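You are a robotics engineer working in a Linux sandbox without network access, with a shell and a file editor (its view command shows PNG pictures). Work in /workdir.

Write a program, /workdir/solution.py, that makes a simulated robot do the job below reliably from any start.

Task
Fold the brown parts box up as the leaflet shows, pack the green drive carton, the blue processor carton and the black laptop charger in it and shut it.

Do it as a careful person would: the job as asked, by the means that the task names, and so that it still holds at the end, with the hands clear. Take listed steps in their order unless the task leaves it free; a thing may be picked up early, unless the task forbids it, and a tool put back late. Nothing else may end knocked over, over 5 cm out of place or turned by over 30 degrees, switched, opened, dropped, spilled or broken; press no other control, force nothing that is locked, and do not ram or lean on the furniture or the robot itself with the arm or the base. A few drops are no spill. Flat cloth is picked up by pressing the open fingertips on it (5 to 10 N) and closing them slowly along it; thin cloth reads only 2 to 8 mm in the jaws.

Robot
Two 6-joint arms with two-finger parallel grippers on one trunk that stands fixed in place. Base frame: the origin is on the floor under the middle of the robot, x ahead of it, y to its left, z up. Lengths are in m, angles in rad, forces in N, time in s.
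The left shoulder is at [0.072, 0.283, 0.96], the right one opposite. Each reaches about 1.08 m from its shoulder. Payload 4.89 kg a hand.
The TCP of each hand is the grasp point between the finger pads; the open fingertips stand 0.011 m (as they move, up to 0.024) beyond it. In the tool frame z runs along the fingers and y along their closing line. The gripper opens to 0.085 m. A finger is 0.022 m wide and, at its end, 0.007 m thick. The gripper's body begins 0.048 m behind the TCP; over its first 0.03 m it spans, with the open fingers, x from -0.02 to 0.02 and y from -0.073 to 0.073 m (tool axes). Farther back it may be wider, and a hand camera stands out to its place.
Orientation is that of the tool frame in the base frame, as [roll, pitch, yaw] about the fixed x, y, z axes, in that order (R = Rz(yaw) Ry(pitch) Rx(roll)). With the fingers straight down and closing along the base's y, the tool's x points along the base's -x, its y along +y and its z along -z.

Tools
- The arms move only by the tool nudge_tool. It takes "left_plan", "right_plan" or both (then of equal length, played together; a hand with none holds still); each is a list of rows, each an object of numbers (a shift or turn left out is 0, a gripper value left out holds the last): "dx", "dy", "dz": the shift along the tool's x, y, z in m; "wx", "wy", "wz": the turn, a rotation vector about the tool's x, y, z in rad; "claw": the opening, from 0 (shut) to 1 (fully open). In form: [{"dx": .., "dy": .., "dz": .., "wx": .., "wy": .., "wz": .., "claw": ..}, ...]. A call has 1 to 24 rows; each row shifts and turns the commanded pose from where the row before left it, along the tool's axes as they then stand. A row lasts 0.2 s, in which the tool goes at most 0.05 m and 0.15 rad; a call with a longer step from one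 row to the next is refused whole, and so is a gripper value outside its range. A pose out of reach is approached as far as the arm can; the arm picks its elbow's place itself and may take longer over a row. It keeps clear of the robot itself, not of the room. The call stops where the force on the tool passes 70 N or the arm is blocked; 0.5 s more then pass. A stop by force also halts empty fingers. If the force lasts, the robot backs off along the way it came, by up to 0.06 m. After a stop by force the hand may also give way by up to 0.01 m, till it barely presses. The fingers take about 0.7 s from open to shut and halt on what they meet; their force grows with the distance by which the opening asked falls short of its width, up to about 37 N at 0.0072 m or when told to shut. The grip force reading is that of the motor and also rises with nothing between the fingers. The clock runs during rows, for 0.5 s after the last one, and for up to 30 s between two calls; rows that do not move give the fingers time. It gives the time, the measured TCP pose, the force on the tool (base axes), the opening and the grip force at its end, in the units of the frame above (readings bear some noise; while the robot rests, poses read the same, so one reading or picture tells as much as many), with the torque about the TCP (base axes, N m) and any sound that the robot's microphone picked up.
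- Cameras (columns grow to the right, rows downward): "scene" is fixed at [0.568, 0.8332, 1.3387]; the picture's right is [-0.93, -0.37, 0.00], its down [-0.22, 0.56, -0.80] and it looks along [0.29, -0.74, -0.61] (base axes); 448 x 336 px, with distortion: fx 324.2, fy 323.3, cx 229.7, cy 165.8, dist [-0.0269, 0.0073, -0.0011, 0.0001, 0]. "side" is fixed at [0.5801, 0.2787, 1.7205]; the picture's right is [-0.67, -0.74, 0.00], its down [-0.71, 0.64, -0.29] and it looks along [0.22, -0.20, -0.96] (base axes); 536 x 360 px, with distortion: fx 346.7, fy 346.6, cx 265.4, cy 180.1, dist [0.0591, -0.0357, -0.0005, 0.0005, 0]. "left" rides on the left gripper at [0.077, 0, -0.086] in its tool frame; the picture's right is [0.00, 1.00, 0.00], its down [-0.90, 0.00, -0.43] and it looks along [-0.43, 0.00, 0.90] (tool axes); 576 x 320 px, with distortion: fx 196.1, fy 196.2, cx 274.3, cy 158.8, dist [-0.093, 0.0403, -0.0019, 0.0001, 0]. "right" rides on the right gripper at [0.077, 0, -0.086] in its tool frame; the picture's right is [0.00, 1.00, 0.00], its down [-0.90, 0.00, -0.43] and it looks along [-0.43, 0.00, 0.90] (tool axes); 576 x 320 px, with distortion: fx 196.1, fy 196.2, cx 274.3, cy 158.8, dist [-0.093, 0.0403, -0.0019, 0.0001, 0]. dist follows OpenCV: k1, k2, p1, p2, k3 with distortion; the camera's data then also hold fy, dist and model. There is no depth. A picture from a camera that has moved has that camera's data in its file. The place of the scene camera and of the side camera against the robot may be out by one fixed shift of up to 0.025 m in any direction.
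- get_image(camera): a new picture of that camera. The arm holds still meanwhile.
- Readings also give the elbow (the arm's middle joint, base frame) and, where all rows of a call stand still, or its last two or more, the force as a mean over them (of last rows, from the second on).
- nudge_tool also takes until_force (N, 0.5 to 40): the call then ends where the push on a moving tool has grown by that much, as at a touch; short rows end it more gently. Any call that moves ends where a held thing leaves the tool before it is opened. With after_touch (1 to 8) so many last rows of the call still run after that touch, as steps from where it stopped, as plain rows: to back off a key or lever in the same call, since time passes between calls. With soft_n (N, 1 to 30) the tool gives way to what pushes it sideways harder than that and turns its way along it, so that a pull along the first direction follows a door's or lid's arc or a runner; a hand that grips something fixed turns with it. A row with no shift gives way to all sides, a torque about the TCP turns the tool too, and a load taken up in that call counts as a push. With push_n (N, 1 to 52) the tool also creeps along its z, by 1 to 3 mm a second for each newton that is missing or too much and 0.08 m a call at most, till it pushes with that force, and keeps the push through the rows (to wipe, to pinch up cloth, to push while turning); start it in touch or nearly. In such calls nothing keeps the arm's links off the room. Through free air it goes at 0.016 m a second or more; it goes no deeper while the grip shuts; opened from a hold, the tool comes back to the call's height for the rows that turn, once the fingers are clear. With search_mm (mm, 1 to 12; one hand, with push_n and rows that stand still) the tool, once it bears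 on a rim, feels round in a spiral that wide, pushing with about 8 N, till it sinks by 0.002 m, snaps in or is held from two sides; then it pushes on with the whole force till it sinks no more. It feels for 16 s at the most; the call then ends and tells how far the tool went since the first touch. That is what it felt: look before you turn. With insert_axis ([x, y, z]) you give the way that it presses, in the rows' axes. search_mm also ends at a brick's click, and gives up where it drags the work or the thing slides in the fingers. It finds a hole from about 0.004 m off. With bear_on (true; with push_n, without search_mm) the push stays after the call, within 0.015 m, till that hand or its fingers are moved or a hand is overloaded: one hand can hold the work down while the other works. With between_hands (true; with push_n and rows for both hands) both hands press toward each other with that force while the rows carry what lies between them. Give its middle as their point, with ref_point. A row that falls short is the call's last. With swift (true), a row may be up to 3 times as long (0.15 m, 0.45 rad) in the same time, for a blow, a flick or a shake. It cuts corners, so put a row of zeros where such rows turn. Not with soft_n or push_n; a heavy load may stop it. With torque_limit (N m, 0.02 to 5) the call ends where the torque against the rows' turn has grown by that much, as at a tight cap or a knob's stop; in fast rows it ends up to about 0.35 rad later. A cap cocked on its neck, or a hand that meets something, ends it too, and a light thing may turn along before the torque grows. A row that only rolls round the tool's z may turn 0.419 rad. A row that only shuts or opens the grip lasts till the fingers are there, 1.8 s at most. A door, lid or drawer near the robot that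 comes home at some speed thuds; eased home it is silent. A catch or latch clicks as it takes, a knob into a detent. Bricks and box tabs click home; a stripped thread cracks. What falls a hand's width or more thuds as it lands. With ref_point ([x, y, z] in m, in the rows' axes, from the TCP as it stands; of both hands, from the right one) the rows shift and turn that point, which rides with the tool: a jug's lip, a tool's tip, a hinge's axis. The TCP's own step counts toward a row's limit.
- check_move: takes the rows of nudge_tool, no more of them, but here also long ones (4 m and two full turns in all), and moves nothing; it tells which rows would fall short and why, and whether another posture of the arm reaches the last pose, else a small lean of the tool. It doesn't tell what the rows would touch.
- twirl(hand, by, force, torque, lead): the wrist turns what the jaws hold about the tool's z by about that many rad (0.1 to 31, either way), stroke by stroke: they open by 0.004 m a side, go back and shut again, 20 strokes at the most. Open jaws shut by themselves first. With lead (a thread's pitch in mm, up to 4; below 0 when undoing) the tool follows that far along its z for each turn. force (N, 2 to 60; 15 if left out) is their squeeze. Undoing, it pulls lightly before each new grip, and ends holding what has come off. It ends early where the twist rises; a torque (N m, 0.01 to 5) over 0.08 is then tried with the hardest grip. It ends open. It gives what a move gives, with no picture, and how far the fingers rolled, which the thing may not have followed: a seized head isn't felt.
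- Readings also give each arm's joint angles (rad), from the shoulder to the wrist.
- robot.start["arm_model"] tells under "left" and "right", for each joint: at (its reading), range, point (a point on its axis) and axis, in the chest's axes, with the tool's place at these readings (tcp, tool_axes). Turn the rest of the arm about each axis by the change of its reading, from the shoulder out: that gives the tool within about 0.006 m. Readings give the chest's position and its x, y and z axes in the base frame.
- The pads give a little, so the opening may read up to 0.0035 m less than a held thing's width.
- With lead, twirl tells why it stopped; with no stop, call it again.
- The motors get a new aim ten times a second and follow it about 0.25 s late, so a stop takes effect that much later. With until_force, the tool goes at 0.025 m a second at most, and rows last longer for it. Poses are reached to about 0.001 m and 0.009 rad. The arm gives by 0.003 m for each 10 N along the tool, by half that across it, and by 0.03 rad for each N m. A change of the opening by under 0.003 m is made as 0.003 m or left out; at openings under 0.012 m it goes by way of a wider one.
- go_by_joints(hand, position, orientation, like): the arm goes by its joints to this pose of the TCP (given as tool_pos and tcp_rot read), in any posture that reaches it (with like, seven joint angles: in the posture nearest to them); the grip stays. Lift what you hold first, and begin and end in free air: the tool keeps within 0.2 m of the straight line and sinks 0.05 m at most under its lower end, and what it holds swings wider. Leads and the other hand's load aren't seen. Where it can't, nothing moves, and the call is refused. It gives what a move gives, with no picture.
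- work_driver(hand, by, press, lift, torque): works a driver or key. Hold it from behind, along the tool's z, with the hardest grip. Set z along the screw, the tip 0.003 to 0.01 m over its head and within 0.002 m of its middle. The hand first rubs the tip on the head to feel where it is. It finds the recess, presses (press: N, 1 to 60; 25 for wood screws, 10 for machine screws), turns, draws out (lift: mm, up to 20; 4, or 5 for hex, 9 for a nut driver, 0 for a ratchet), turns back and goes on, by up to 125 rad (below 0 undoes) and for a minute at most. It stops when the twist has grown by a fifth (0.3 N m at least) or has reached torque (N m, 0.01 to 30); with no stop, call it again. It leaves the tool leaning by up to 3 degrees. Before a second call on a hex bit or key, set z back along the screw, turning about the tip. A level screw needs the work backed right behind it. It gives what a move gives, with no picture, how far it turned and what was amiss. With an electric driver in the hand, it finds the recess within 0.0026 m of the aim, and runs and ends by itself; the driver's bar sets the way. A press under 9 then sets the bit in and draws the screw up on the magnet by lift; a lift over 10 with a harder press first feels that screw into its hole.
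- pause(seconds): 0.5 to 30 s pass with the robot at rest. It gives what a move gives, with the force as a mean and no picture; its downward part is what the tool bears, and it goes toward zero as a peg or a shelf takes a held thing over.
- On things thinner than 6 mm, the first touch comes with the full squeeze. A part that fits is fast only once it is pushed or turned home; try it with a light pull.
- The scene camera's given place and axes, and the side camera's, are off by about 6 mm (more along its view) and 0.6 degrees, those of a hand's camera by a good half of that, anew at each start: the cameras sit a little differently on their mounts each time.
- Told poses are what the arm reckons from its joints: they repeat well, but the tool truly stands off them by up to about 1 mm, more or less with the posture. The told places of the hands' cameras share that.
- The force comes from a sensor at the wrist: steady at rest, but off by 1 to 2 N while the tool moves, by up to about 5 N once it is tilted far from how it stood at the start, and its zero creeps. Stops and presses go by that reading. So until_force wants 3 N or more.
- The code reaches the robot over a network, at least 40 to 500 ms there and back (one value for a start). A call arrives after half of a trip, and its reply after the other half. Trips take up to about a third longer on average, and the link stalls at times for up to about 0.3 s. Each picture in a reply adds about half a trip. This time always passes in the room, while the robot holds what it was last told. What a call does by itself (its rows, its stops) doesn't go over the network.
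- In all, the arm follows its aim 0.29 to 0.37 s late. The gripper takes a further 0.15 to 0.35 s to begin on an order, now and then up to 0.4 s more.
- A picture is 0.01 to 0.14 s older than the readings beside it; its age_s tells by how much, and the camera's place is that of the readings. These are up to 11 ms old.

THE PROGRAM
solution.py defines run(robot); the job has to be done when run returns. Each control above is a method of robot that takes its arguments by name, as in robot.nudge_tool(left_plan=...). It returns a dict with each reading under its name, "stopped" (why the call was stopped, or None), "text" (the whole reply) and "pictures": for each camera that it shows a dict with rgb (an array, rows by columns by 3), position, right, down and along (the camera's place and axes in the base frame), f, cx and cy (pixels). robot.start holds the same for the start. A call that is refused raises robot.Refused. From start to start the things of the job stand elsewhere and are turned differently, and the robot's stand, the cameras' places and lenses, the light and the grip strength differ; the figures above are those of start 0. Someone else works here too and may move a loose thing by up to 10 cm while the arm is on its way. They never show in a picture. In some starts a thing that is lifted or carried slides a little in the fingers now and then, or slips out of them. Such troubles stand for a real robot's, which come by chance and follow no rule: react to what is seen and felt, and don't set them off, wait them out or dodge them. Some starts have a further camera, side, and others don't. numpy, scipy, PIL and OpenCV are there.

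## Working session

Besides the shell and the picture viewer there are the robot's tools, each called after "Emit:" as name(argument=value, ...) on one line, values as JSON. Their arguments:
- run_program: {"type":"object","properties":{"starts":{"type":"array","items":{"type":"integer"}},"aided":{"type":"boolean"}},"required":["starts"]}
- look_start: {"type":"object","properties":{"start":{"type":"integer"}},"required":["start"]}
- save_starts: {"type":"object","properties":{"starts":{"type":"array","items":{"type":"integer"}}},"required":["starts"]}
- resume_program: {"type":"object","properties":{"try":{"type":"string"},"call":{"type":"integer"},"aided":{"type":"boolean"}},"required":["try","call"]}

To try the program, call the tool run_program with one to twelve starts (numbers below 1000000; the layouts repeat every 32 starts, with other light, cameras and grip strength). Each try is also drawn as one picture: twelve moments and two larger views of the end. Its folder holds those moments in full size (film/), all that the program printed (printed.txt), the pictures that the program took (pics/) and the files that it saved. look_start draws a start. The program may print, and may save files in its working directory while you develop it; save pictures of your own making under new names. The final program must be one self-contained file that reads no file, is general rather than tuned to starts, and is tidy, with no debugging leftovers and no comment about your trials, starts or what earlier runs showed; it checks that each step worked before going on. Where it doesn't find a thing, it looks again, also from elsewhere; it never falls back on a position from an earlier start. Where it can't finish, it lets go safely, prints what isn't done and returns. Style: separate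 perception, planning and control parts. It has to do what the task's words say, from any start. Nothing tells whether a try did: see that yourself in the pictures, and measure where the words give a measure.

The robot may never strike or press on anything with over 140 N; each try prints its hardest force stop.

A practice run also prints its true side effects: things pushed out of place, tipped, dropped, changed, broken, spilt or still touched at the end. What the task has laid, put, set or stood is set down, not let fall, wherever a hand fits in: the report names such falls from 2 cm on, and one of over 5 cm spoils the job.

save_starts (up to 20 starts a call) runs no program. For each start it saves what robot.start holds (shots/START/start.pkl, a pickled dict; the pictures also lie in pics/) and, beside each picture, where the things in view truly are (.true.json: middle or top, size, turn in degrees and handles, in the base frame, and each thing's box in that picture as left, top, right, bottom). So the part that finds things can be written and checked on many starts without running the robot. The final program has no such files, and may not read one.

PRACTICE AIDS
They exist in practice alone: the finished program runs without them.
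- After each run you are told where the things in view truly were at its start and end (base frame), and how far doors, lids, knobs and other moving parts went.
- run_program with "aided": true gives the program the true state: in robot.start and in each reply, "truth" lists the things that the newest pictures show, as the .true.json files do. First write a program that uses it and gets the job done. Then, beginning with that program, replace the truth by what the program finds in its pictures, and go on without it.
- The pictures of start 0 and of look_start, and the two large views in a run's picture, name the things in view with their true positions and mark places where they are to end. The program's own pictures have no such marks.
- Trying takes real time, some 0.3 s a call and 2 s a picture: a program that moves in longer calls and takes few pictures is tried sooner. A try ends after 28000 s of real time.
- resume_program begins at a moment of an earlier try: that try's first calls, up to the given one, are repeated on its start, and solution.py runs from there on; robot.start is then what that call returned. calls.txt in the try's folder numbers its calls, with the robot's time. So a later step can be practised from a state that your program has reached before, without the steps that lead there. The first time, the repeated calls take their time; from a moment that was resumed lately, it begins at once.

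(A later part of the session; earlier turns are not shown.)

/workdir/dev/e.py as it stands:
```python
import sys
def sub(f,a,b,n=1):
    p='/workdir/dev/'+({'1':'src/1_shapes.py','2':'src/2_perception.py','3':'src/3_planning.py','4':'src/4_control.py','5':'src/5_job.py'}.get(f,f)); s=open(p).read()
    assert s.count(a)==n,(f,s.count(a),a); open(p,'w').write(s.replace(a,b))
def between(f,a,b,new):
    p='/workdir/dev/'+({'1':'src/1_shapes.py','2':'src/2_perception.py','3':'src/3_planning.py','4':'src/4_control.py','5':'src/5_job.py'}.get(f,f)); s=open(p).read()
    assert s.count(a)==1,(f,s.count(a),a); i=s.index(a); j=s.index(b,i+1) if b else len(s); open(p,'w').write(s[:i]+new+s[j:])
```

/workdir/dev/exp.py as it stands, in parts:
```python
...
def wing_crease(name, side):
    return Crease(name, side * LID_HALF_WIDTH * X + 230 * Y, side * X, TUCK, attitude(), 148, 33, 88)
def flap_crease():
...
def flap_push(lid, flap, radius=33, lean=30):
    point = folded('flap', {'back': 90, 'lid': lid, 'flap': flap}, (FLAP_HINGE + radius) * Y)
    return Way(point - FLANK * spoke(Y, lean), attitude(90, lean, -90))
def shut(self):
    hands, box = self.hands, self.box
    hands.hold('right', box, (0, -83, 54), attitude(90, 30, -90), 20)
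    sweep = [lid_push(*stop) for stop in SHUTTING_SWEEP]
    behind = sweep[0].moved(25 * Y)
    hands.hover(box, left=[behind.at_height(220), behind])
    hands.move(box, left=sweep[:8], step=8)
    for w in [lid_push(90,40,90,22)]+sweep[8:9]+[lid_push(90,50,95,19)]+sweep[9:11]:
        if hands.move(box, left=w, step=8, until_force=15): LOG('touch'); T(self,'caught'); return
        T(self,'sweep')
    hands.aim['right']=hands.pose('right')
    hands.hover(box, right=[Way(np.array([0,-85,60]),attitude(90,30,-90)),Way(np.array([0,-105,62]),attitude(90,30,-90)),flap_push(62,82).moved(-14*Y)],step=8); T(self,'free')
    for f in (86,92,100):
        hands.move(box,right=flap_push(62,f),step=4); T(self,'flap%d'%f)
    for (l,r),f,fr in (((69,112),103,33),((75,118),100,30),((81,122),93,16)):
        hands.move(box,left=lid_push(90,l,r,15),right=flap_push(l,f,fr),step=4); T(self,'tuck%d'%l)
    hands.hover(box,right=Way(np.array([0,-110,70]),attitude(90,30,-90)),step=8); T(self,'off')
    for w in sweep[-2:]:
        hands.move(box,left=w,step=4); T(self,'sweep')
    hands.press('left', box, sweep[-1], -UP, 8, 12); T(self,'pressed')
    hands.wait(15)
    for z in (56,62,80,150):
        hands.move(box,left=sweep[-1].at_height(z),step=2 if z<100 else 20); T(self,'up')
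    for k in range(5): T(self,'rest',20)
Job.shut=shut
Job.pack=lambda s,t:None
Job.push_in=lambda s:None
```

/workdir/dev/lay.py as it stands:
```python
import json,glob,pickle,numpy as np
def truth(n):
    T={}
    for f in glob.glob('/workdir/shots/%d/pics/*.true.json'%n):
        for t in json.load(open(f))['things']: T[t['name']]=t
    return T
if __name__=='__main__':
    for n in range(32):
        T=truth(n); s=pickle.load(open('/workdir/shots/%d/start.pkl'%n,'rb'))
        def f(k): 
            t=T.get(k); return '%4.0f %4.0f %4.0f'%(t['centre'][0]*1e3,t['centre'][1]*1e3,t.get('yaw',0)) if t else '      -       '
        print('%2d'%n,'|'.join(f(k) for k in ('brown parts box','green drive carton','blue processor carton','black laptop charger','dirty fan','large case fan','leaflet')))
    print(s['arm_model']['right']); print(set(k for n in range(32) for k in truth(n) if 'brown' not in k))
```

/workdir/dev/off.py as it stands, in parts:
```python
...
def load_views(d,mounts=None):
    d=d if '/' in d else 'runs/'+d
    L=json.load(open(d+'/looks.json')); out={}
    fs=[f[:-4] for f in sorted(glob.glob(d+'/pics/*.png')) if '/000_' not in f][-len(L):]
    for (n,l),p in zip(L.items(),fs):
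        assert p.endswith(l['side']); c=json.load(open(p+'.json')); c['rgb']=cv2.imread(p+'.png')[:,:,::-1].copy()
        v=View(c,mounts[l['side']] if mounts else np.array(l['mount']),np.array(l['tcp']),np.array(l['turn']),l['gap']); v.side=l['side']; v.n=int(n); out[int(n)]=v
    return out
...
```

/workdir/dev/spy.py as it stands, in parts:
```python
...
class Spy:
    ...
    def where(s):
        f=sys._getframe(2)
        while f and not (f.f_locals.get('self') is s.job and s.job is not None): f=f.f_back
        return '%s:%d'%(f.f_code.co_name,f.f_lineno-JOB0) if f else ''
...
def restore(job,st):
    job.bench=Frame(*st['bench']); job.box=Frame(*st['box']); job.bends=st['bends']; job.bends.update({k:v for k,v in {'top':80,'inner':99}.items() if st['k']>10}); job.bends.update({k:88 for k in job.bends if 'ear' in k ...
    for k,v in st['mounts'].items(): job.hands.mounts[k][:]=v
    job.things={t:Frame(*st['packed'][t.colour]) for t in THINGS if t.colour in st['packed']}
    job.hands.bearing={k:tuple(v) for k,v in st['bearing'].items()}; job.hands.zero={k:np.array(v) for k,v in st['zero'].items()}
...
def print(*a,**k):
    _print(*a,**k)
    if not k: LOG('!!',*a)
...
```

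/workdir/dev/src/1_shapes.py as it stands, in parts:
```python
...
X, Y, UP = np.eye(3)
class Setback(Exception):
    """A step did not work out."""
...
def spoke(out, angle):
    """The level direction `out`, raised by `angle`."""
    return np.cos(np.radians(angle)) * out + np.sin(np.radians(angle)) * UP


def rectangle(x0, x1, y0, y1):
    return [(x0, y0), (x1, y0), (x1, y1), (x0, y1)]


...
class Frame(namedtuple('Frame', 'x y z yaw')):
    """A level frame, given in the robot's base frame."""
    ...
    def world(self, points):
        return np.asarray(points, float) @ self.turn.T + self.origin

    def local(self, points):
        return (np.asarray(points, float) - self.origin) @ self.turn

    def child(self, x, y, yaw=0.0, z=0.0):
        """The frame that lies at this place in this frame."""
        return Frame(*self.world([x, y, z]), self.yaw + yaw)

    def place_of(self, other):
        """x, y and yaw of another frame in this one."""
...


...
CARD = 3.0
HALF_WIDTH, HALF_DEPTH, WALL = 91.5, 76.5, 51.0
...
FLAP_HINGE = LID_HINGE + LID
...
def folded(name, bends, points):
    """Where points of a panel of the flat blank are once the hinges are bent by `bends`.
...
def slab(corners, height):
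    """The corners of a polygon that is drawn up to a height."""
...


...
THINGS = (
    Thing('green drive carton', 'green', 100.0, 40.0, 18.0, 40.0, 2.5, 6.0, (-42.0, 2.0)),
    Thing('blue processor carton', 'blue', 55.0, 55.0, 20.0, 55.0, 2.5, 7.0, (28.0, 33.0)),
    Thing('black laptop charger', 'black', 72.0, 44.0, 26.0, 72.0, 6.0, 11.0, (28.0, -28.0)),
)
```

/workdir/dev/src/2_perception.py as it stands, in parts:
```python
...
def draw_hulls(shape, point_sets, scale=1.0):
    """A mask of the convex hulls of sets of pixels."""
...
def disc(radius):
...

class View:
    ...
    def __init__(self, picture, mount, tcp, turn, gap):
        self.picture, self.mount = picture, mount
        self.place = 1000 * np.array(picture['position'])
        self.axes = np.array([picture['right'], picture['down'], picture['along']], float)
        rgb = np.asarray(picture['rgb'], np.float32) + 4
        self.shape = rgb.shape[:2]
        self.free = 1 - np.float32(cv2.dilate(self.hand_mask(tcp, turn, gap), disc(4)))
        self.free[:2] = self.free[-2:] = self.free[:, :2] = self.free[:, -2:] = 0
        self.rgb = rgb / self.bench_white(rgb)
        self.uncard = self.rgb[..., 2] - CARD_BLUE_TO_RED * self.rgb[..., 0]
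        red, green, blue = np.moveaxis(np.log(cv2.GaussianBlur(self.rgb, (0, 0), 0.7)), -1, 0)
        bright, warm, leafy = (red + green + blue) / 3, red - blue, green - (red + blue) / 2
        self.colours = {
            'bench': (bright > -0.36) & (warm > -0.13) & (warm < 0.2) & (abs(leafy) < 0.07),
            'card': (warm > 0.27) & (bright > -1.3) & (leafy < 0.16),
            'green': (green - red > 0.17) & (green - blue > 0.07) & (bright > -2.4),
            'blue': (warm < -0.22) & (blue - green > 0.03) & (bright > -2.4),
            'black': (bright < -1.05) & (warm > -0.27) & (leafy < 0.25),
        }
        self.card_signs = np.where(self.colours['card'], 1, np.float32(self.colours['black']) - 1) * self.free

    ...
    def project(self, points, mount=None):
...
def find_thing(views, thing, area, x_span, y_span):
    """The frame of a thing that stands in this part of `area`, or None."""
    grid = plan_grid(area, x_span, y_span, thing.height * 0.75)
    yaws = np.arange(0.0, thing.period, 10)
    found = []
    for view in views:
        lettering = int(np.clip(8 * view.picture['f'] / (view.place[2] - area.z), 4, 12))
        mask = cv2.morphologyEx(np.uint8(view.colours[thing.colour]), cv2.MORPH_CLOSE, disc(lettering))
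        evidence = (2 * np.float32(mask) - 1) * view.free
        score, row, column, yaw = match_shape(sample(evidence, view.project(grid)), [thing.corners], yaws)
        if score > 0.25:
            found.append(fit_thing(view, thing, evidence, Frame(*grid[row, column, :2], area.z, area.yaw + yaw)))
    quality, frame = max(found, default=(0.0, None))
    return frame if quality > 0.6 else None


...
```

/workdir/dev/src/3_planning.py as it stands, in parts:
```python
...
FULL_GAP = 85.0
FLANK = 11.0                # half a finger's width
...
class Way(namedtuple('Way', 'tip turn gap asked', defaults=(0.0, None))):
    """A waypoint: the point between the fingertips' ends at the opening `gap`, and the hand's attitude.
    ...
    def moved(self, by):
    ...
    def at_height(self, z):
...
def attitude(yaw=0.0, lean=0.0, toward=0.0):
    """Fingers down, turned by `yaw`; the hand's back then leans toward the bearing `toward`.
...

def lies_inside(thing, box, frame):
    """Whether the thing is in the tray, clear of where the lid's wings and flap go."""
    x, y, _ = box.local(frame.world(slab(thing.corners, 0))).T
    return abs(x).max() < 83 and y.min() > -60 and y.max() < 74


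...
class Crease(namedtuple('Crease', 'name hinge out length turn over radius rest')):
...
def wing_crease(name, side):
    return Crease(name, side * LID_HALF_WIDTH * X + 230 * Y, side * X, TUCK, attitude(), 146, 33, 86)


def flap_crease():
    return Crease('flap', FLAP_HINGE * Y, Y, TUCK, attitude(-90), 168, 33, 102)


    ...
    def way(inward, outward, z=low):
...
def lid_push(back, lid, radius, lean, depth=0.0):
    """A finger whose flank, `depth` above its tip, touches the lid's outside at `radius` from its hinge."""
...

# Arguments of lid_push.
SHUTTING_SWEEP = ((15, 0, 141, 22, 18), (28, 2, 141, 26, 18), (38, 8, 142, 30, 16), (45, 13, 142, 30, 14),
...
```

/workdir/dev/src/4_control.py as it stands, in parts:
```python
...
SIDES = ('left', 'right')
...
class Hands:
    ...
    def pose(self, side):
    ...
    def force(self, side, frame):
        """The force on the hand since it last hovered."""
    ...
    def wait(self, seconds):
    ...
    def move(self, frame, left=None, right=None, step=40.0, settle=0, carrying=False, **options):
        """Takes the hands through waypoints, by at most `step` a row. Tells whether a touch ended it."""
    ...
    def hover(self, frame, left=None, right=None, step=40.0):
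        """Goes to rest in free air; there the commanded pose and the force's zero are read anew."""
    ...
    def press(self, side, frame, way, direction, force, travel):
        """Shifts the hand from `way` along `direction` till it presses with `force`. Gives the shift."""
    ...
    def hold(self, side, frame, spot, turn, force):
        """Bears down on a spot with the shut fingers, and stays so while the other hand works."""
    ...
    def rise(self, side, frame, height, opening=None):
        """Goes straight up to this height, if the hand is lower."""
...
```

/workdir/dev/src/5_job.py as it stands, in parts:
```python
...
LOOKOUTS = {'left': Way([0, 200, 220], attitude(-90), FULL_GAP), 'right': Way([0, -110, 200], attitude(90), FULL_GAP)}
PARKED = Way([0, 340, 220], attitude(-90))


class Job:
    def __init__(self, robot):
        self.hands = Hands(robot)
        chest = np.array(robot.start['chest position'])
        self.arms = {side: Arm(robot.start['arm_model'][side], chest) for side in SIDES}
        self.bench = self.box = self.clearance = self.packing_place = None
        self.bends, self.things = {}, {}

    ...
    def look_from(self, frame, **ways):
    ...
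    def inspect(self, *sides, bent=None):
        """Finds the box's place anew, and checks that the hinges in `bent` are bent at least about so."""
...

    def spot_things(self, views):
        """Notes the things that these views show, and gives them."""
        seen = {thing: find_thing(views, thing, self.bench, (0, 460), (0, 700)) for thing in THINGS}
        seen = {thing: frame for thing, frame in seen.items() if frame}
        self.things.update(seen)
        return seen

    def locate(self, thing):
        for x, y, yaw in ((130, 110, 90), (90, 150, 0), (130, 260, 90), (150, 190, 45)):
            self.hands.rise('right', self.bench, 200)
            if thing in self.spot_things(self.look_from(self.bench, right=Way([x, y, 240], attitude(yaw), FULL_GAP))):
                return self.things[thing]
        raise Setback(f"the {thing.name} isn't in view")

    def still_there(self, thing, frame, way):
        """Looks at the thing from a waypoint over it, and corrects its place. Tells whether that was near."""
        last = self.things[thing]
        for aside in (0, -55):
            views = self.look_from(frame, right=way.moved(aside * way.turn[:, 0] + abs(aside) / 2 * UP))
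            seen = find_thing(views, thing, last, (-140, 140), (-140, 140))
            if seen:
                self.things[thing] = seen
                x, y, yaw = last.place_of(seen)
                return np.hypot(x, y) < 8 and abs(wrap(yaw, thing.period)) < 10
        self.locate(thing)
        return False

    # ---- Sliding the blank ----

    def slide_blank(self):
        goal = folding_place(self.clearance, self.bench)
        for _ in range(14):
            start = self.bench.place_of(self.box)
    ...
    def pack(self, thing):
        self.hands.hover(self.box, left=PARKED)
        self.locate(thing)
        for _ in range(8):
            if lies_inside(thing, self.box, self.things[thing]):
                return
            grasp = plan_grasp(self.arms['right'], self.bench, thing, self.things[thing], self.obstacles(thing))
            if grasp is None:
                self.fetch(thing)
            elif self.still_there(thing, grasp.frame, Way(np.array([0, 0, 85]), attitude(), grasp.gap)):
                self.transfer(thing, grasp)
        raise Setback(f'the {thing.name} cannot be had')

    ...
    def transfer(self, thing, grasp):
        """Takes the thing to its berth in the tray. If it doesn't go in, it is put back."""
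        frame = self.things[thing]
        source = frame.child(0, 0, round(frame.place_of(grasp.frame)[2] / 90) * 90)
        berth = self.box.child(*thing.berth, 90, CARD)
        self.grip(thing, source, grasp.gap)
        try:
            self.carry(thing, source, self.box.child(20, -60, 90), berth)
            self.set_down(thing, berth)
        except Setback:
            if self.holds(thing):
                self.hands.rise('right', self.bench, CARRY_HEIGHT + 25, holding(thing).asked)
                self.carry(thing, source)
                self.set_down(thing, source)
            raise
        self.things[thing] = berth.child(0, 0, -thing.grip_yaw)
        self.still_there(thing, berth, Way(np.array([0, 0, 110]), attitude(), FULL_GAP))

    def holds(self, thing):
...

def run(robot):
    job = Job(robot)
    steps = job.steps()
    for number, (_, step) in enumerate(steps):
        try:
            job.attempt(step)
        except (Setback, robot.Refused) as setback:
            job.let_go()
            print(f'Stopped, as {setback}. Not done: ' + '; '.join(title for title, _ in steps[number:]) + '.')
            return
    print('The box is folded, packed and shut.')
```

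View /workdir/runs/035_start9/film.png

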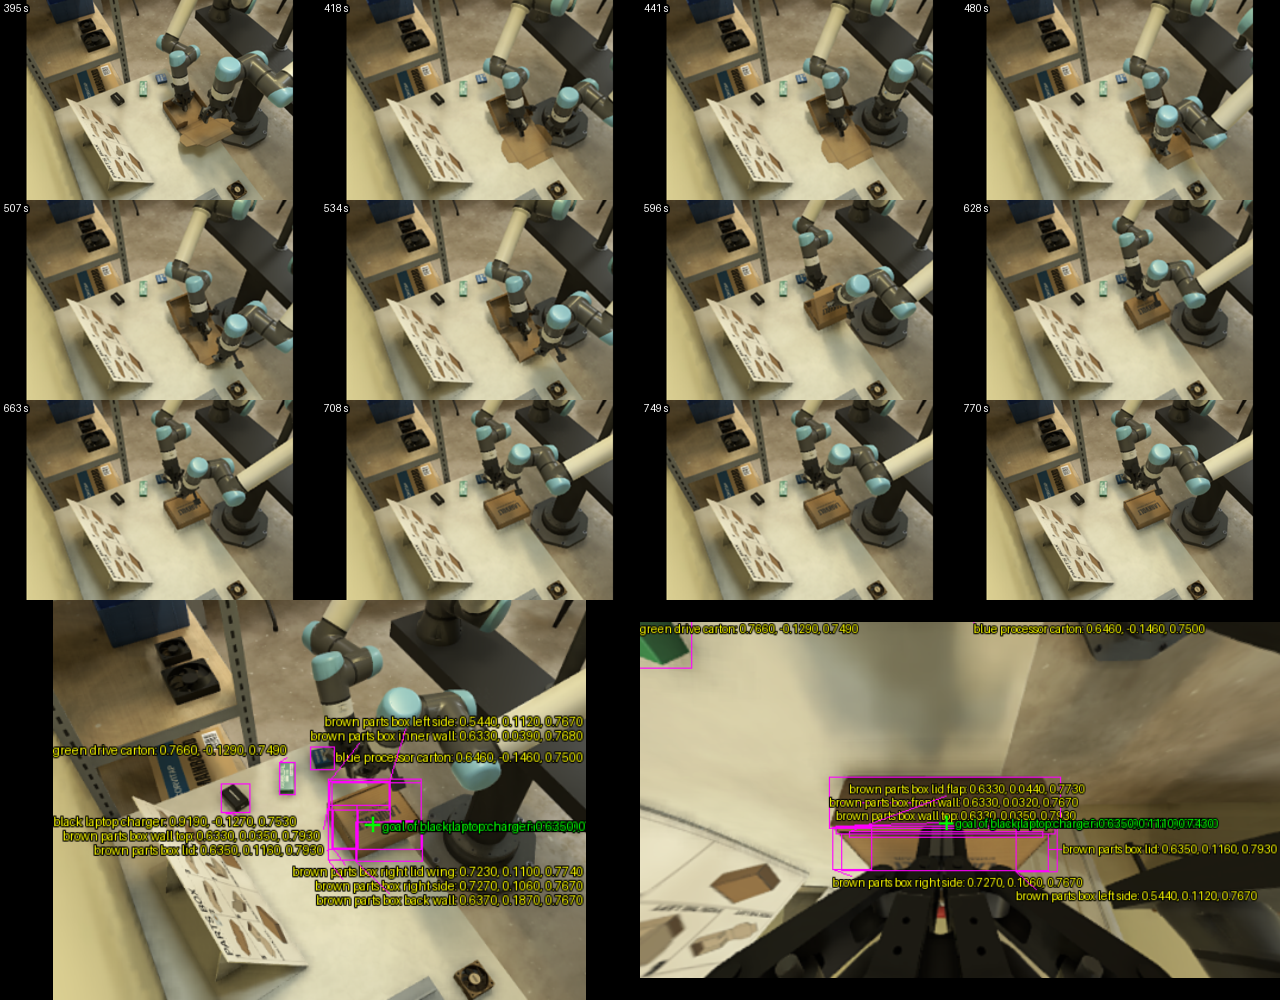

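```bash
cd /workdir/dev && cat > /tmp/ed.py <<'EOF'
from e import *
sub('3',"attitude(), 146, 33, 86)","attitude(), 148, 33, 88)")
sub('3',"attitude(-90), 168, 33, 102)","attitude(-90), 136, 33, 81)")
between('3',"# Arguments of lid_push.",None,'''def flap_push(lid, flap, radius):
    """A finger whose corner touches the flap's outside at `radius` from its hinge."""
    lean = 30.0
    point = folded('flap', {'back': 90, 'lid': lid, 'flap': flap}, (FLAP_HINGE + radius) * Y)
    return Way(point - FLANK * spoke(Y, lean), attitude(90, lean, -90))


def shutting_ways():
    """The left finger's way till the wings are in; both fingers' ways till the flap is in; the left one's way home."""
    swing = [lid_push(*stop) for stop in (
        (15, 0, 141, 22, 18), (28, 2, 141, 26, 18), (38, 8, 142, 30, 16), (45, 13, 142, 30, 14), (55, 20, 142, 30, 10),
        (65, 22, 130, 30), (75, 26, 105, 28), (85, 34, 90, 25), (90, 45, 90, 20), (90, 55, 100, 18), (90, 62, 106, 16))]
    lower = [lid_push(90, lid, radius, 15) for lid, radius in ((62, 106), (69, 112), (74, 117), (78, 120))]
    tuck = [flap_push(*stop) for stop in ((62, 111, 33), (69, 111, 30), (74, 108, 24), (78, 102, 17))]
    home = [lid_push(90, lid, radius, 15) for lid, radius in ((82, 122), (86, 124), (90, 125))]
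    return swing, lower, tuck, home
''')
between('5',"    def shut(self):","def run(robot):",'''    def shut(self):
        """The left finger swings the lid over; the right one first steadies the box and then tucks the flap in."""
        hands, box = self.hands, self.box
        swing, lower, tuck, home = shutting_ways()
        hands.hold('right', box, (0, -83, 54), attitude(90, 30, -90), 20)
        behind = swing[0].moved(25 * Y)
        hands.hover(box, left=[behind.at_height(220), behind])
        self.bends.update(back=55, lid=25)
        if hands.move(box, left=swing, step=8, until_force=9):
            raise Setback("the lid's wings catch on the walls")
        aside = hands.way('right', box).moved([0, -25, 16])
        hands.aim['right'] = hands.pose('right')
        hands.hover(box, right=[aside.moved(25 * Y), aside, tuck[0].moved(-28 * Y)], step=8)
        hands.move(box, right=tuck[0], step=5)
        if hands.move(box, left=lower, right=tuck, step=4, until_force=12):
            raise Setback("the lid's flap catches on the front wall")
        hands.move(box, right=[aside, aside.moved([0, -20, 60])], step=12)
        hands.move(box, left=home, step=4)
        hands.press('left', box, home[-1], -UP, 8, 12)
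        if hands.force('left', box)[2] < 4 or hands.way('left', box).tip[2] > home[-1].tip[2] + 4:
            raise Setback("the lid doesn't go down")
        hands.wait(15)
        hands.move(box, left=home[-1].moved(8 * UP), step=1.5)
        self.bends.update(back=88, lid=91)
        self.inspect(*SIDES)
        if self.bends['back'] + self.bends['lid'] < 173:
            raise Setback("the lid has sprung open again")


''')
EOF
PYTHONPATH=. python3 /tmp/ed.py; cd /workdir; cat dev/v.py dev/off.py; grep -n -E "pic|find|==" runs/031_start9/log.txt | cut -c1-150
```

```text
exec(open('dev/off.py').read())
V=load_views(sys.argv[1]); ims=[]
for n in sys.argv[2:]:
    v=V[int(n)]; a=raw(v); cv2.putText(a,n,(4,16),0,.55,(0,0,255),2); ims+=[a,classes(v)]
sheet(ims,4 if len(ims)>6 else 2,0.75 if len(ims)>6 else 1)
import sys,json,glob,time; sys.path.insert(0,'/workdir/dev')
from lay import truth
exec(''.join(open(f).read() for f in sorted(glob.glob('/workdir/dev/src/*.py'))))
np.set_printoptions(precision=1,suppress=True,linewidth=200)
def load_views(d,mounts=None):
    d=d if '/' in d else 'runs/'+d
    L=json.load(open(d+'/looks.json')); out={}
    fs=[f[:-4] for f in sorted(glob.glob(d+'/pics/*.png')) if '/000_' not in f][-len(L):]
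    for (n,l),p in zip(L.items(),fs):
        assert p.endswith(l['side']); c=json.load(open(p+'.json')); c['rgb']=cv2.imread(p+'.png')[:,:,::-1].copy()
        v=View(c,mounts[l['side']] if mounts else np.array(l['mount']),np.array(l['tcp']),np.array(l['turn']),l['gap']); v.side=l['side']; v.n=int(n); out[int(n)]=v
    return out
def classes(v):
    im=np.zeros(v.shape+(3,),np.uint8)+60
    for k,c in dict(bench=(255,255,255),card=(40,120,200),green=(0,255,0),blue=(255,0,0),black=(0,0,0)).items(): im[v.colours[k]]=c
    im[v.free<.5]=(90,0,90); return im
def raw(v): return v.picture['rgb'][:,:,::-1].copy()
def sheet(ims,cols,sc=1,name='tmp/a.png'):
    ims=[cv2.resize(i,None,fx=sc,fy=sc,interpolation=cv2.INTER_AREA if sc<1 else cv2.INTER_CUBIC) for i in ims]
    while len(ims)%cols: ims.append(ims[0]*0)
    cv2.imwrite(name,np.vstack([np.hstack(ims[i:i+cols]) for i in range(0,len(ims),cols)]))
1:== 16 set the tray level again (t=0) bench [580.2 -219.4 740.1 -0.1] box [637.3 110.4 740.1 -0.9]
17:== 17 pack the green drive carton (t=569) bench [580.2 -219.4 740.1 -0.1] box [636.5 111.3 740.1 -1.1]
20:   find green q [0.69] [-1.1 1.2 -0.9]
21:   find blue q [] NONE
22:   find black q [0.69] [0.7 1.3 5.1]
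24:   find green q [0.83] [-1.6 -0.3 -0.4]
33:   find green q [0.59] NONE
35:   find green q [0.48] NONE
38:   find green q [0.75] [-23.5 -4.4 0.1]
39:   find blue q [] NONE
40:   find black q [0.69] [-0.2 0.2 0.1]
47:   find green q [0.79] [-22.5 -4.2 -0.4]
48:   find blue q [] NONE
49:   find black q [0.69] [0.8 1.2 3.1]
50:== 18 pack the blue processor carton (t=613) bench [580.2 -219.4 740.1 -0.1] box [636.6 111.2 740.1 -1.1]
51:   find green q [0.75] [-24.5 -3.9 0.1]
52:   find blue q [] NONE
53:   find black q [0.70] [0.8 1.2 3.1]
55:   find green q [0.64] [-4.6 -0.5 -0.4]
56:   find blue q [0.94] [0.2 0.7 0.1]
57:   find black q [0.76] [3.7 5.2 2.1]
59:   find blue q [0.94] [-0.3 -0.8 0.1]
68:   find blue q [0.92] [-0.6 0.2 0.1]
69:== 19 pack the black laptop charger (t=644) bench [580.2 -219.4 740.1 -0.1] box [636.6 111.2 740.1 -1.1]
72:   find green q [0.77] [-23.6 -3.6 0.6]
73:   find blue q [0.86] [-0.9 -8.9 0.1]
74:   find black q [0.69] [0.3 -0.8 3.1]
77:   find black q [0.81] [2.7 0.7 -0.4]
86:   find green q [0.79] [-23.6 -3.7 -0.4]
87:   find blue q [0.94] [-0.2 -8.4 -1.4]
88:   find black q [0.69] [0.1 0.7 4.1]
90:   find black q [0.80] [-0.4 1.7 -0.4]
99:   find black q [0.23] NONE
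101:   find black q [0.41] NONE
104:   find green q [0.78] [-23.5 -3.9 -0.9]
105:   find blue q [0.91] [-0.2 -11.4 -1.4]
106:   find black q [0.14] NONE
108:   find green q [0.70] [-4.1 -0.1 -0.4]
109:   find blue q [0.92] [-1.7 -3.3 -0.9]
110:   find black q [0.73] [0.6 -2.9 -0.4]
111:== 20 push the box fully onto the bench (t=714) bench [580.2 -219.4 740.1 -0.1] box [636.6 111.2 740.1 -1.1]
120:== 21 shut the lid (t=729) bench [580.2 -219.4 740.1 -0.1] box [686.8 111.3 740.1 -0.3]
139:== end t=803 Ls=90 Rs=90 Lbe=91 Rbe=91 fw=90 wt=81 iw=98 bw=87 lid=82 flap=102 Lw=88 Rw=88
```

```bash
cd /workdir && python3 dev/v.py 031_start9 33 99 101 110
```

```text
Traceback (most recent call last):
  File "/workdir/dev/v.py", line 4, in <module>
    v=V[int(n)]; a=raw(v); cv2.putText(a,n,(4,16),0,.55,(0,0,255),2); ims+=[a,classes(v)]
      ~^^^^^^^^
KeyError: 33
```

View /workdir/tmp/a.png

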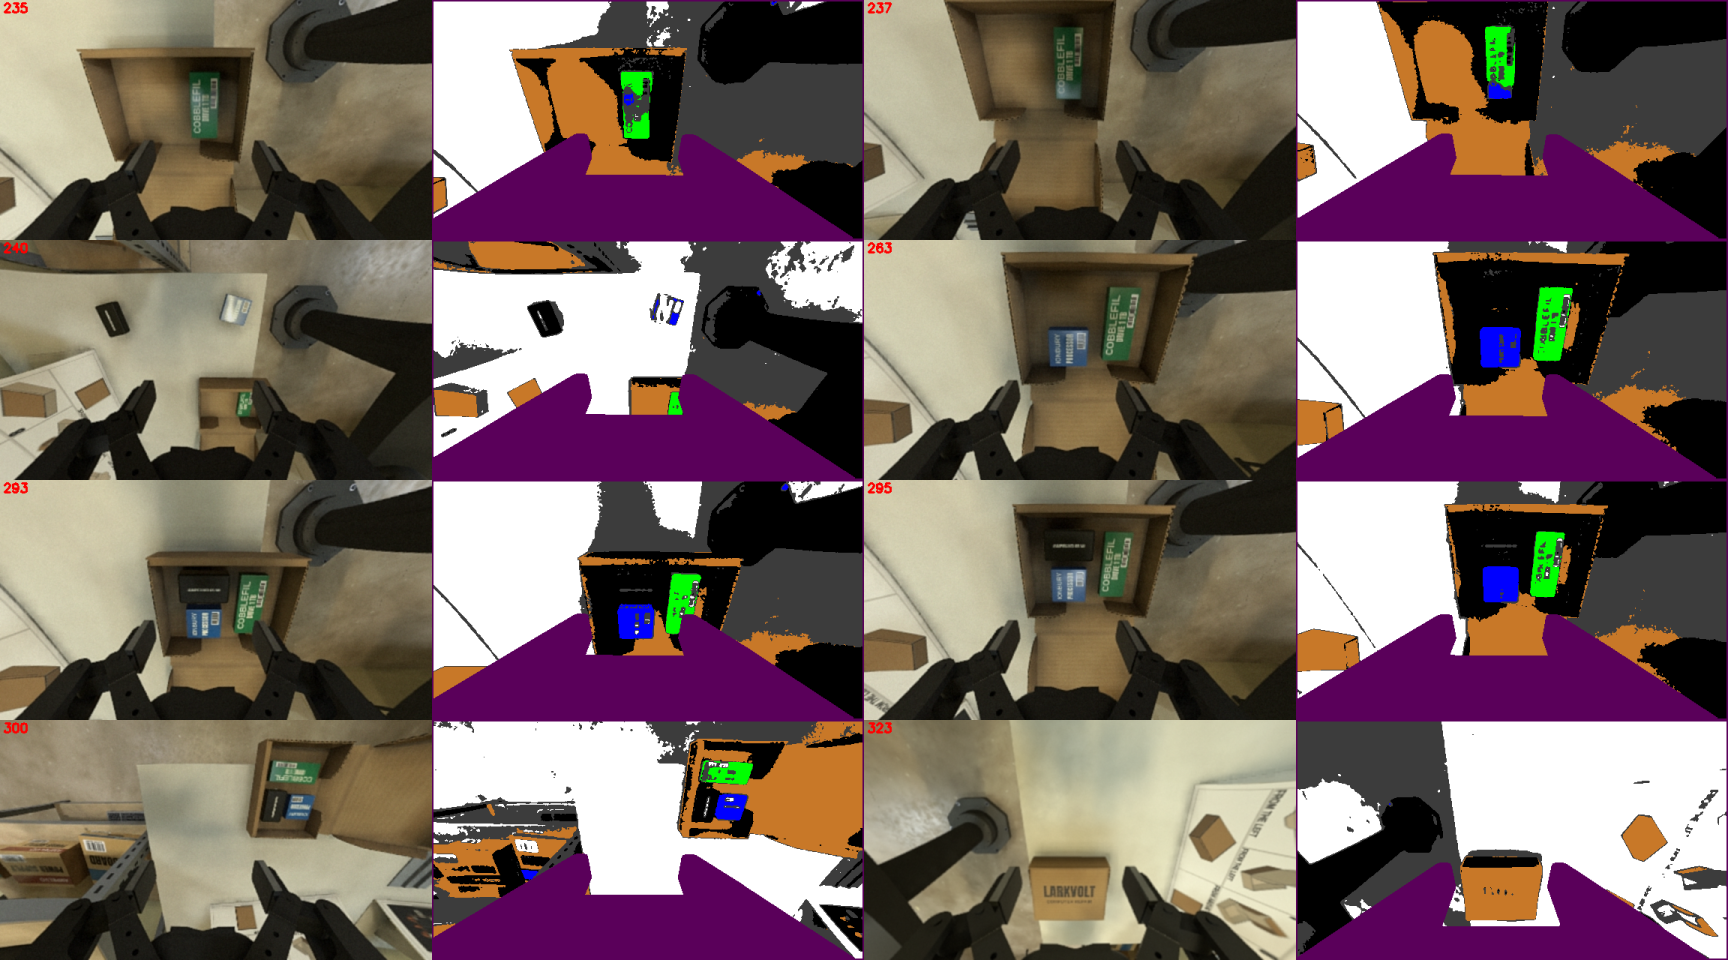

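```bash
cd /workdir && cat > /tmp/a.py <<'EOF'
exec(open('dev/off.py').read())
V=load_views('031_start9'); print(list(V))
box=Frame(636.6,111.2,740.1,-1.1)
def stats(v,mask,name):
    red, green, blue = np.moveaxis(np.log(cv2.GaussianBlur(v.rgb, (0, 0), 0.7)), -1, 0)
    bright, warm, leafy = (red + green + blue) / 3, red - blue, green - (red + blue) / 2
    m=(mask>0)&(v.free>.5)
    if m.sum()<10: return
    f=lambda a:' '.join('%.2f'%x for x in np.percentile(a[m],[3,15,50,85,97]))
    print('%d %-8s n=%5d bright %s | warm %s | leafy %s'%(v.n,name,m.sum(),f(bright),f(warm),f(leafy)))
for n in (293,295,300):
    v=V[n]
    ms={}
    for t in THINGS:
        fr=box.child(*t.berth,90-t.grip_yaw,3)
        ms[t.colour]=draw_hulls(v.shape,[v.project(fr.world(slab(t.corners,t.height)))])
    tray=draw_hulls(v.shape,[v.project(box.world(slab(rectangle(-88,88,-68,72),50)))])
    stats(v,cv2.erode(ms['black'],disc(2)),'black')
    stats(v,tray*(1-cv2.dilate(ms['black']|ms['blue']|ms['green'],disc(3))),'tray')
EOF
python3 /tmp/a.py; cat dev/cols.py | head -50; cat dev/t_survey2.py
```

```text
[208, 209, 219, 220, 223, 225, 235, 237, 240, 242, 243, 246, 249, 251, 253, 263, 267, 270, 281, 283, 293, 295, 298, 300, 307, 308, 323, 324]
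293 black    n= 2808 bright -2.70 -2.16 -1.83 -1.69 -0.87 | warm -0.06 -0.02 0.04 0.26 0.74 | leafy -0.02 0.00 0.03 0.09 0.18
293 tray     n=10690 bright -2.17 -1.79 -1.23 -0.93 -0.71 | warm 0.20 0.30 0.46 0.68 0.82 | leafy -0.00 0.02 0.05 0.11 0.17
295 black    n= 2671 bright -2.51 -2.43 -2.21 -1.81 -0.76 | warm 0.01 0.18 0.32 0.45 0.52 | leafy 0.01 0.05 0.11 0.17 0.22
295 tray     n=12776 bright -2.76 -2.12 -1.57 -1.09 -0.89 | warm 0.20 0.28 0.45 0.77 0.90 | leafy -0.01 0.02 0.05 0.14 0.19
300 black    n= 1203 bright -2.36 -1.84 -1.54 -1.38 -0.40 | warm -0.02 0.01 0.07 0.37 0.87 | leafy -0.01 0.00 0.03 0.08 0.18
300 tray     n= 6916 bright -1.91 -1.60 -1.03 -0.72 -0.57 | warm 0.37 0.42 0.49 0.64 0.78 | leafy 0.02 0.04 0.05 0.09 0.14
import sys; sys.path.insert(0,'dev')
from rect import *; from lay import truth
import collections
S=collections.defaultdict(list)
OFF={1:(0,.1),3:(0,.05),5:(0,-.1),6:(.05,.05),10:(.05,0),13:(.05,.05),19:(0,.05),22:(.05,-.1),23:(.05,-.1),25:(0,-.05),26:(.05,0),29:(.05,-.05),30:(.05,0)}
for n in range(32):
    T=truth(n); dx,dy=OFF.get(n,(0,0))
    for cam in ('left','right'):
        c=load('shots/%d/pics/000_%s'%(n,cam)); im=cv2.GaussianBlur(c['rgb'].astype(np.float32),(0,0),.8)
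        def get(P):
            uv=project(c,P); ok=(uv[:,0]>5)&(uv[:,0]<570)&(uv[:,1]>5)&((uv[:,1]<172)|(np.abs(uv[:,0]-277)>90+1.3*(uv[:,1]-172)))&(uv[:,1]<315)
            uv=np.int32(uv[ok]+.5); return np.log(im[uv[:,1],uv[:,0]]+4)
        def patch(cx,cy,z,w,h,yaw=0):
            g=np.stack(np.meshgrid(np.linspace(-w/2,w/2,15),np.linspace(-h/2,h/2,15)),-1).reshape(-1,2); a=np.radians(yaw)
            g=g@np.array([[np.cos(a),np.sin(a)],[-np.sin(a),np.cos(a)]])+[cx,cy]; return np.c_[g,g[:,0]*0+z]
        tab=get(patch(.78+dx,.15+dy,.74,.38,.72))
        if len(tab)<20: continue
        ref=np.median(tab[tab[:,2]>=np.percentile(tab[:,2],85)],0)
        def add(k,l):
            l=l-ref; S[k].append(np.c_[l.mean(1),l[:,0]-l[:,2],l[:,1]-(l[:,0]+l[:,2])/2])
        add('table',tab[(tab[:,2]-ref[2]>-.38)&((tab-ref)@[1,0,-1]<.2)])
        b=T['brown parts box']; add('card',get(patch(*b['centre'],.26,.24,b['yaw'])))
        for k in ('green drive carton','blue processor carton','black laptop charger'):
            t=T[k]; add(k[:5],get(patch(*t['centre'][:2],t['foot_top_z'][1],t['size'][0]-.012,t['size'][1]-.012,t['yaw'])))
        add('rest',get(patch(.825+dx,.55+dy,.75,.15,.06)))
        add('floor',get(patch(.52+dx,.15+dy,.74,.08,.6)))
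        S['ref'].append(np.array([[np.exp(ref).mean(),ref[0]-ref[2],ref[1]-(ref[0]+ref[2])/2]]))
np.set_printoptions(precision=2,suppress=True,linewidth=200)
for k,v in S.items():
    v=np.vstack(v); print('%-6s'%k,len(v),*[np.percentile(v[:,i],[1,10,50,90,99]) for i in range(3)])
exec(open('dev/off.py').read())
import pickle
ims=[]
for d in sys.argv[1:]:
    n=int(d.split('start')[1]); T=truth(n%32); t0=time.time()
    mounts={h:np.zeros(6) for h in SIDES}
    V=list(load_views(d,mounts).values())[:4]; wide,close=V[:2],V[2:]
    def err(f,k,per=360):
        t=T[k]; return '   none        ' if f is None else '%5.1f%5.1f%5.1f'%(f.x-t['centre'][0]*1e3,f.y-t['centre'][1]*1e3,wrap(f.yaw-t['yaw'],per))
    bench=find_bench(wide,740.); a=find_blank(wide,bench); b=find_blank(close,bench)
    fr=calibrate([(a.frame,wide),(b.frame,close)],mounts); bench=fit_bench(V,bench)
    th={t:find_thing(V,t,bench,(0,460),(0,420)) for t in THINGS}
    B='brown parts box'
    print(n,np.array(bench)[[0,1,3]],'raw',err(a.frame,B),err(b.frame,B),'cal',err(fr[0],B),err(fr[1],B),'sup %.2f'%support(fit_box(close,fr[1],{})),*['|'+err(f,t.name,90 if t.colour=='blue' else 180) for t,f in th.items()],'%.1fs'%(time.time()-t0))
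    print('    mounts',*[np.r_[m[:3],np.degrees(m[3:])*10] for m in mounts.values()])
    c=Clearance(V,bench,fr[1],{t:f for t,f in th.items() if f}); im=cv2.cvtColor(np.uint8(np.clip(c.distance*3+60,0,255)),cv2.COLOR_GRAY2BGR); im=cv2.resize(im,None,fx=2,fy=2)
    t0=time.time(); goal=folding_place(c,bench); stops=plan_slide(c,bench.place_of(fr[1]),goal); print('    fold',goal,'pack',packing_place(c,bench),'stops',stops.round().tolist(),'%.1fs'%(time.time()-t0))
    for k,s in enumerate(stops):
        for p in PANELS.values(): cv2.polylines(im,[np.int32(2*c.pixels(placed(np.array(p.corners,float),s)))],True,(0,0,255) if k==0 else (0,160,0) if k==len(stops)-1 else (255,100,0))
    ims.append(im[80:])
sheet(ims,3)
```

```bash
cd /workdir/dev && cat > /tmp/ed.py <<'EOF'
from e import *
sub('2',"'black': (bright < -1.05) & (warm > -0.27) & (leafy < 0.25),\n        }\n        self.card_signs = np.where(self.colours['card'], 1, np.float32(self.colours['black']) - 1) * self.free",
"'black': (bright < -1.05) & (bright + 2 * warm < -0.95) & (warm > -0.27) & (leafy < 0.25),\n        }\n        self.card_signs = np.where(self.colours['card'], 1, np.float32(bright < -1.05) - 1) * self.free")
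sub('2',"        evidence = (2 * np.float32(mask) - 1) * view.free\n","        evidence = np.where(mask, 1, np.where(view.colours['bench'] | view.colours['card'], -1, -0.4)) * view.free\n        evidence = np.float32(evidence)\n")
EOF
PYTHONPATH=. python3 /tmp/ed.py; cd /workdir; cat > /tmp/a.py <<'EOF'
exec(open('dev/off.py').read())
V=load_views('031_start9')
box=Frame(636.6,111.2,740.1,-1.1); bench=Frame(580.2,-219.4,740.1,-.1)
_f=fit_thing; Q=[]
def fit_thing(*a):
    r=_f(*a); Q.append(r[0]); return r
for n in (219,235,237,240,243,246,249,263,267,281,293,295,298,300):
    s='%d'%n
    for t in THINGS:
        for nm,ar,xs,ys in (('T',box.child(0,0,z=3),(-90,90),(-75,75)),('B',bench,(0,460),(0,700))):
            Q.clear(); f=find_thing([V[n]],t,ar,xs,ys)
            s+=' | %s%s %4s %-15s'%(t.colour[:3],nm,'%.2f'%Q[0] if Q else '',np.int32(box.place_of(f).round()) if f else '')
    print(s)
EOF
python3 /tmp/a.py; ls runs | tr '\n' ' '
```

```text
219 | greT                      | greB                      | bluT                      | bluB                      | blaT                      | blaB 0.00                
235 | greT 0.70 [-42   2  90]   | greB 0.66 [-42   3  90]   | bluT                      | bluB                      | blaT 0.51                 | blaB                     
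237 | greT 0.61 [-43   0  91]   | greB 0.60 [-42   0  92]   | bluT                      | bluB                      | blaT 0.23                 | blaB 0.00                
240 | greT 0.75 [-44  22  90]   | greB 0.76 [-45  25  90]   | bluT                      | bluB                      | blaT                      | blaB 0.72 [ 285 -234  104]
243 | greT 0.74 [-43   6  90]   | greB 0.75 [-43   8  90]   | bluT                      | bluB 0.72 [  13 -258   76] | blaT                      | blaB 0.32                
246 | greT 0.79 [-44  21  90]   | greB 0.80 [-45  23  90]   | bluT                      | bluB                      | blaT                      | blaB 0.72 [ 285 -234  102]
249 | greT 0.75 [-44  23  90]   | greB 0.77 [-45  25  90]   | bluT                      | bluB                      | blaT                      | blaB 0.73 [ 286 -233  103]
263 | greT 0.91 [-43   1  90]   | greB 0.91 [-44   2  90]   | bluT 0.92 [28 33  0]      | bluB 0.86 [28 34  1]      | blaT                      | blaB 0.13                
267 | greT 0.77 [-44  22  90]   | greB 0.78 [-45  25  90]   | bluT 0.87 [29 38 -1]      | bluB 0.89 [29 40 -2]      | blaT                      | blaB 0.73 [ 286 -233  104]
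281 | greT 0.80 [-44  22  90]   | greB 0.81 [-45  25  90]   | bluT 0.94 [28 38  1]      | bluB 0.94 [28 40  0]      | blaT                      | blaB 0.77 [ 124 -237  105]
293 | greT 0.89 [-45   4  90]   | greB 0.91 [-45   6  90]   | bluT 0.93 [28 33  0]      | bluB 0.89 [28 35  1]      | blaT 0.38                 | blaB 0.43                
295 | greT 0.83 [-43   1  90]   | greB 0.83 [-45   2  90]   | bluT 0.92 [28 32  0]      | bluB 0.88 [28 33  0]      | blaT 0.44                 | blaB 0.43                
298 | greT 0.78 [-45  22  90]   | greB 0.80 [-46  24  90]   | bluT 0.91 [29 40  2]      | bluB 0.92 [28 43  0]      | blaT 0.27                 | blaB 0.29                
300 | greT 0.75 [-43   3  90]   | greB 0.76 [-43   5  90]   | bluT 0.92 [29 34  0]      | bluB 0.93 [30 36  2]      | blaT 0.65 [ 29 -24  -7]   | blaB 0.68 [ 30 -23  -6]  
003_start0 004_start0 005_start0 006_start0 007_start0 008_start0 009_start9 010_start9 011_start9 012_start9 013_start9 014_start9 015_start9 016_start9 017_start9 018_start9 019_start9 020_start9 021_start9 022_start9 023_start9 024_start9 025_start9 026_start9 027_start13 027_start5 027_start9 028_start13 028_start9 029_start9 030_start9 031_start9 032_start9 033_start9 034_start9 035_start9 
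```

```bash
cd /workdir/dev && cat > /tmp/ed.py <<'EOF'
from e import *
between('5',"    def spot_things(self, views):","    def still_there(",'''    def spot_things(self, views):
        """Notes the things that these views show on the bench, and gives them."""
        seen = {thing: find_thing(views, thing, self.bench, (0, 460), (0, 700))
                for thing in THINGS if thing not in self.packed}
        seen = {thing: frame for thing, frame in seen.items() if frame and not (self.bends and in_tray(self.box, frame))}
        self.things.update(seen)
        return seen

    def search_bench(self, thing):
        for way in BENCH_LOOKOUTS:
            self.hands.rise('right', self.bench, 200)
            if thing in self.spot_things(self.look_from(self.bench, right=way)):
                return True
        return False

    def search_tray(self, thing):
        for way in TRAY_LOOKOUTS:
            self.hands.rise('right', self.bench, 200)
            seen = find_thing(self.look_from(self.box, right=way), thing, self.box.child(0, 0, z=CARD), (-90, 90), (-75, 75))
            if seen and in_tray(self.box, seen):
                self.things[thing] = seen
                return True
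        return False

    def locate(self, thing):
        searches = [self.search_bench, self.search_tray]
        if thing in self.things and in_tray(self.box, self.things[thing]):
            searches.reverse()
        if not any(search(thing) for search in searches):
            raise Setback(f"the {thing.name} isn't in view")

''')
sub('5',"PARKED = Way([0, 340, 220], attitude(-90))\n",'''BENCH_LOOKOUTS = [Way([x, y, 240], attitude(yaw), FULL_GAP)
                  for x, y, yaw in ((130, 110, 90), (90, 150, 0), (130, 260, 90), (150, 190, 45))]
TRAY_LOOKOUTS = [Way([x, y, 230], attitude(yaw), FULL_GAP) for x, y, yaw in ((20, -20, 0), (20, 40, 90), (60, -90, 0))]
PARKED = Way([0, 340, 220], attitude(-90))
''')
sub('5',"self.bends, self.things = {}, {}","self.bends, self.things, self.packed = {}, {}, []")
sub('5',"""            if lies_inside(thing, self.box, self.things[thing]):
                return
""","""            if lies_inside(thing, self.box, self.things[thing]):
                self.packed.append(thing)
                return
""")
sub('5',"        self.still_there(thing, berth, Way(np.array([0, 0, 110]), attitude(), FULL_GAP))\n","        self.locate(thing)\n")
sub('3',"def lies_inside(thing, box, frame):",'''def in_tray(box, frame):
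    x, y, _ = box.local(frame.origin)
    return abs(x) < HALF_WIDTH and abs(y) < HALF_DEPTH


def lies_inside(thing, box, frame):''')
sub('spy.py',"    job.things={t:","    job.packed=[t for i,t in enumerate(THINGS) if st['k']>17+i]\n    job.things={t:")
EOF
PYTHONPATH=. python3 /tmp/ed.py; cd /workdir; sed -n 1,17p runs/031_start9/log.txt | cut -c1-220;  sed -n '/== 16/,/== 17/p' runs/035_start9/log.txt | cut -c1-220
```

```text
== 16 set the tray level again (t=0) bench [580.2 -219.4 740.1 -0.1] box [637.3 110.4 740.1 -0.9]
#206 inspect:89 L[2.3 202.0 219.2]g85.2 R[0.8 190.0 158.9] Ls=90 Rs=90 Lbe=96 Rbe=91 wt=80 iw=99 bw=32 lid=-0 flap=102 Lw=88 Rw=86 box[-2 13 42 -0 32] green[133 -237 9 -116 0] blue[13 -256 10 -103 0] black[286 -233 13 10
#207 look_from:54 L[0.7 200.9 219.3]g85.2 R[-1.1 -109.4 200.3]g84.8 fw=90 
   fit moved [0.9 5.3 2.2] true [-3.0 7.3 -2.2] sup 0.32 ns=61 fs=76 front=96 back=11 nw=276 fw=91 0.9s
   fit moved [-0.6 -0.0 0.1] true [-1.8 12.6 -0.1] sup 0.96 ns=91 fs=91 front=89 back=32 nw=89 fw=86 floor=33 0.3s
#210 level_tray:354 L[-0.8 340.4 220.9] 
#211 pinch_front:308 R[-0.4 9.9 180.8][1.1 -1.1 -0.2]g35.2 right hand out of reach, approached as far as the arm can: row 12 (row 12: joint 3 at its 
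#212 pinch_front:309 R[-0.5 -33.6 107.9]g35.2 
#213 pinch_front:310 R[-0.6 -34.3 107.0][-0.2 -0.5 1.4]g9.6/24N box[-1 12 43 -0 32] 
#214 level_tray:356 R[-1.0 -72.9 31.2][-0.8 1.2 2.0]g9.6/25N box[-2 1 2 -0 0] 
#215 unpinch_front:315 R[-0.7 -72.9 30.9][-1.1 1.2 0.6]g30.4 
#216 unpinch_front:316 R[-0.3 -73.2 119.4][-1.4 0.8 0.4]g30.4 
#217 inspect:89 R[-0.2 -73.1 170.1][-1.1 0.7 0.6]g30.4 
#218 look_from:54 L[-0.5 199.5 220.0]g85.2 R[0.1 -109.8 199.2]g85.2 
   fit moved [-0.1 0.8 -0.2] true [-1.5 -0.3 0.1] sup 0.98 ns=91 fs=91 front=90 back=32 nw=89 fw=85 0.3s
   fit moved [-0.6 9.6 -0.6] true [-1.0 -9.1 0.5] sup 0.51 ns=93 fs=92 front=88 back=64 nw=88 fw=86 floor=3 0.9s
== 17 pack the green drive carton (t=569) bench [580.2 -219.4 740.1 -0.1] box [636.5 111.3 740.1 -1.1]
== 16 set the tray level again (t=538) bench [580.2 -219.4 740.1 -0.1] box [636.4 111.4 740.1 -1.1]
#205 inspect:89 R[-1.2 189.4 159.2] 
#206 look_from:54 L[-0.7 200.6 220.4]g85.2 R[-0.4 -110.3 199.4]g85.2 
   fit moved [5.7 12.2 5.5] true [-7.4 0.1 -5.3] sup 0.21 ns=67 fs=86 front=106 back=30 nw=121 fw=105 1.1s
   fit moved [-0.1 -0.2 -0.0] true [-1.5 11.8 0.1] sup 0.97 ns=91 fs=91 front=89 back=32 nw=89 floor=33 fw=88 0.4s
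#209 level_tray:354 L[0.4 339.8 219.9] 
#210 pinch_front:308 R[0.1 8.9 181.3][1.8 -1.3 0.3]g35.2 right hand out of reach, approached as far as the arm can: row 12 (row 12: joint 3 at its 
#211 pinch_front:309 R[0.3 -33.6 106.9]g35.2 
#212 pinch_front:310 R[-0.1 -34.3 106.0]g9.6/25N 
#213 level_tray:356 R[0.4 -73.0 30.7][-1.1 1.1 1.6]g9.6/25N box[-0 1 2 0 0] 
#214 unpinch_front:315 R[0.6 -72.9 31.5][-1.0 0.8 0.4]g30.4 
#215 unpinch_front:316 R[-0.3 -73.1 119.1][-1.1 0.8 -0.5]g30.4 
#216 inspect:89 R[-0.0 -73.0 169.5][-1.0 1.0 -0.6]g30.4 
#217 look_from:54 L[0.2 199.6 219.4]g85.2 R[-0.3 -110.0 199.7]g84.8 
   fit moved [0.4 0.8 -0.2] true [-0.7 0.0 0.3] sup 0.97 ns=91 fs=91 front=91 back=32 nw=90 fw=88 0.4s
   fit moved [0.6 -4.1 0.1] true [-0.8 5.0 0.1] sup 0.57 ns=93 fs=92 front=110 back=49 nw=88 floor=4 fw=122 1.0s
== 17 pack the green drive carton (t=572) bench [580.2 -219.4 740.1 -0.1] box [636.7 112.0 740.1 -1.3]
```

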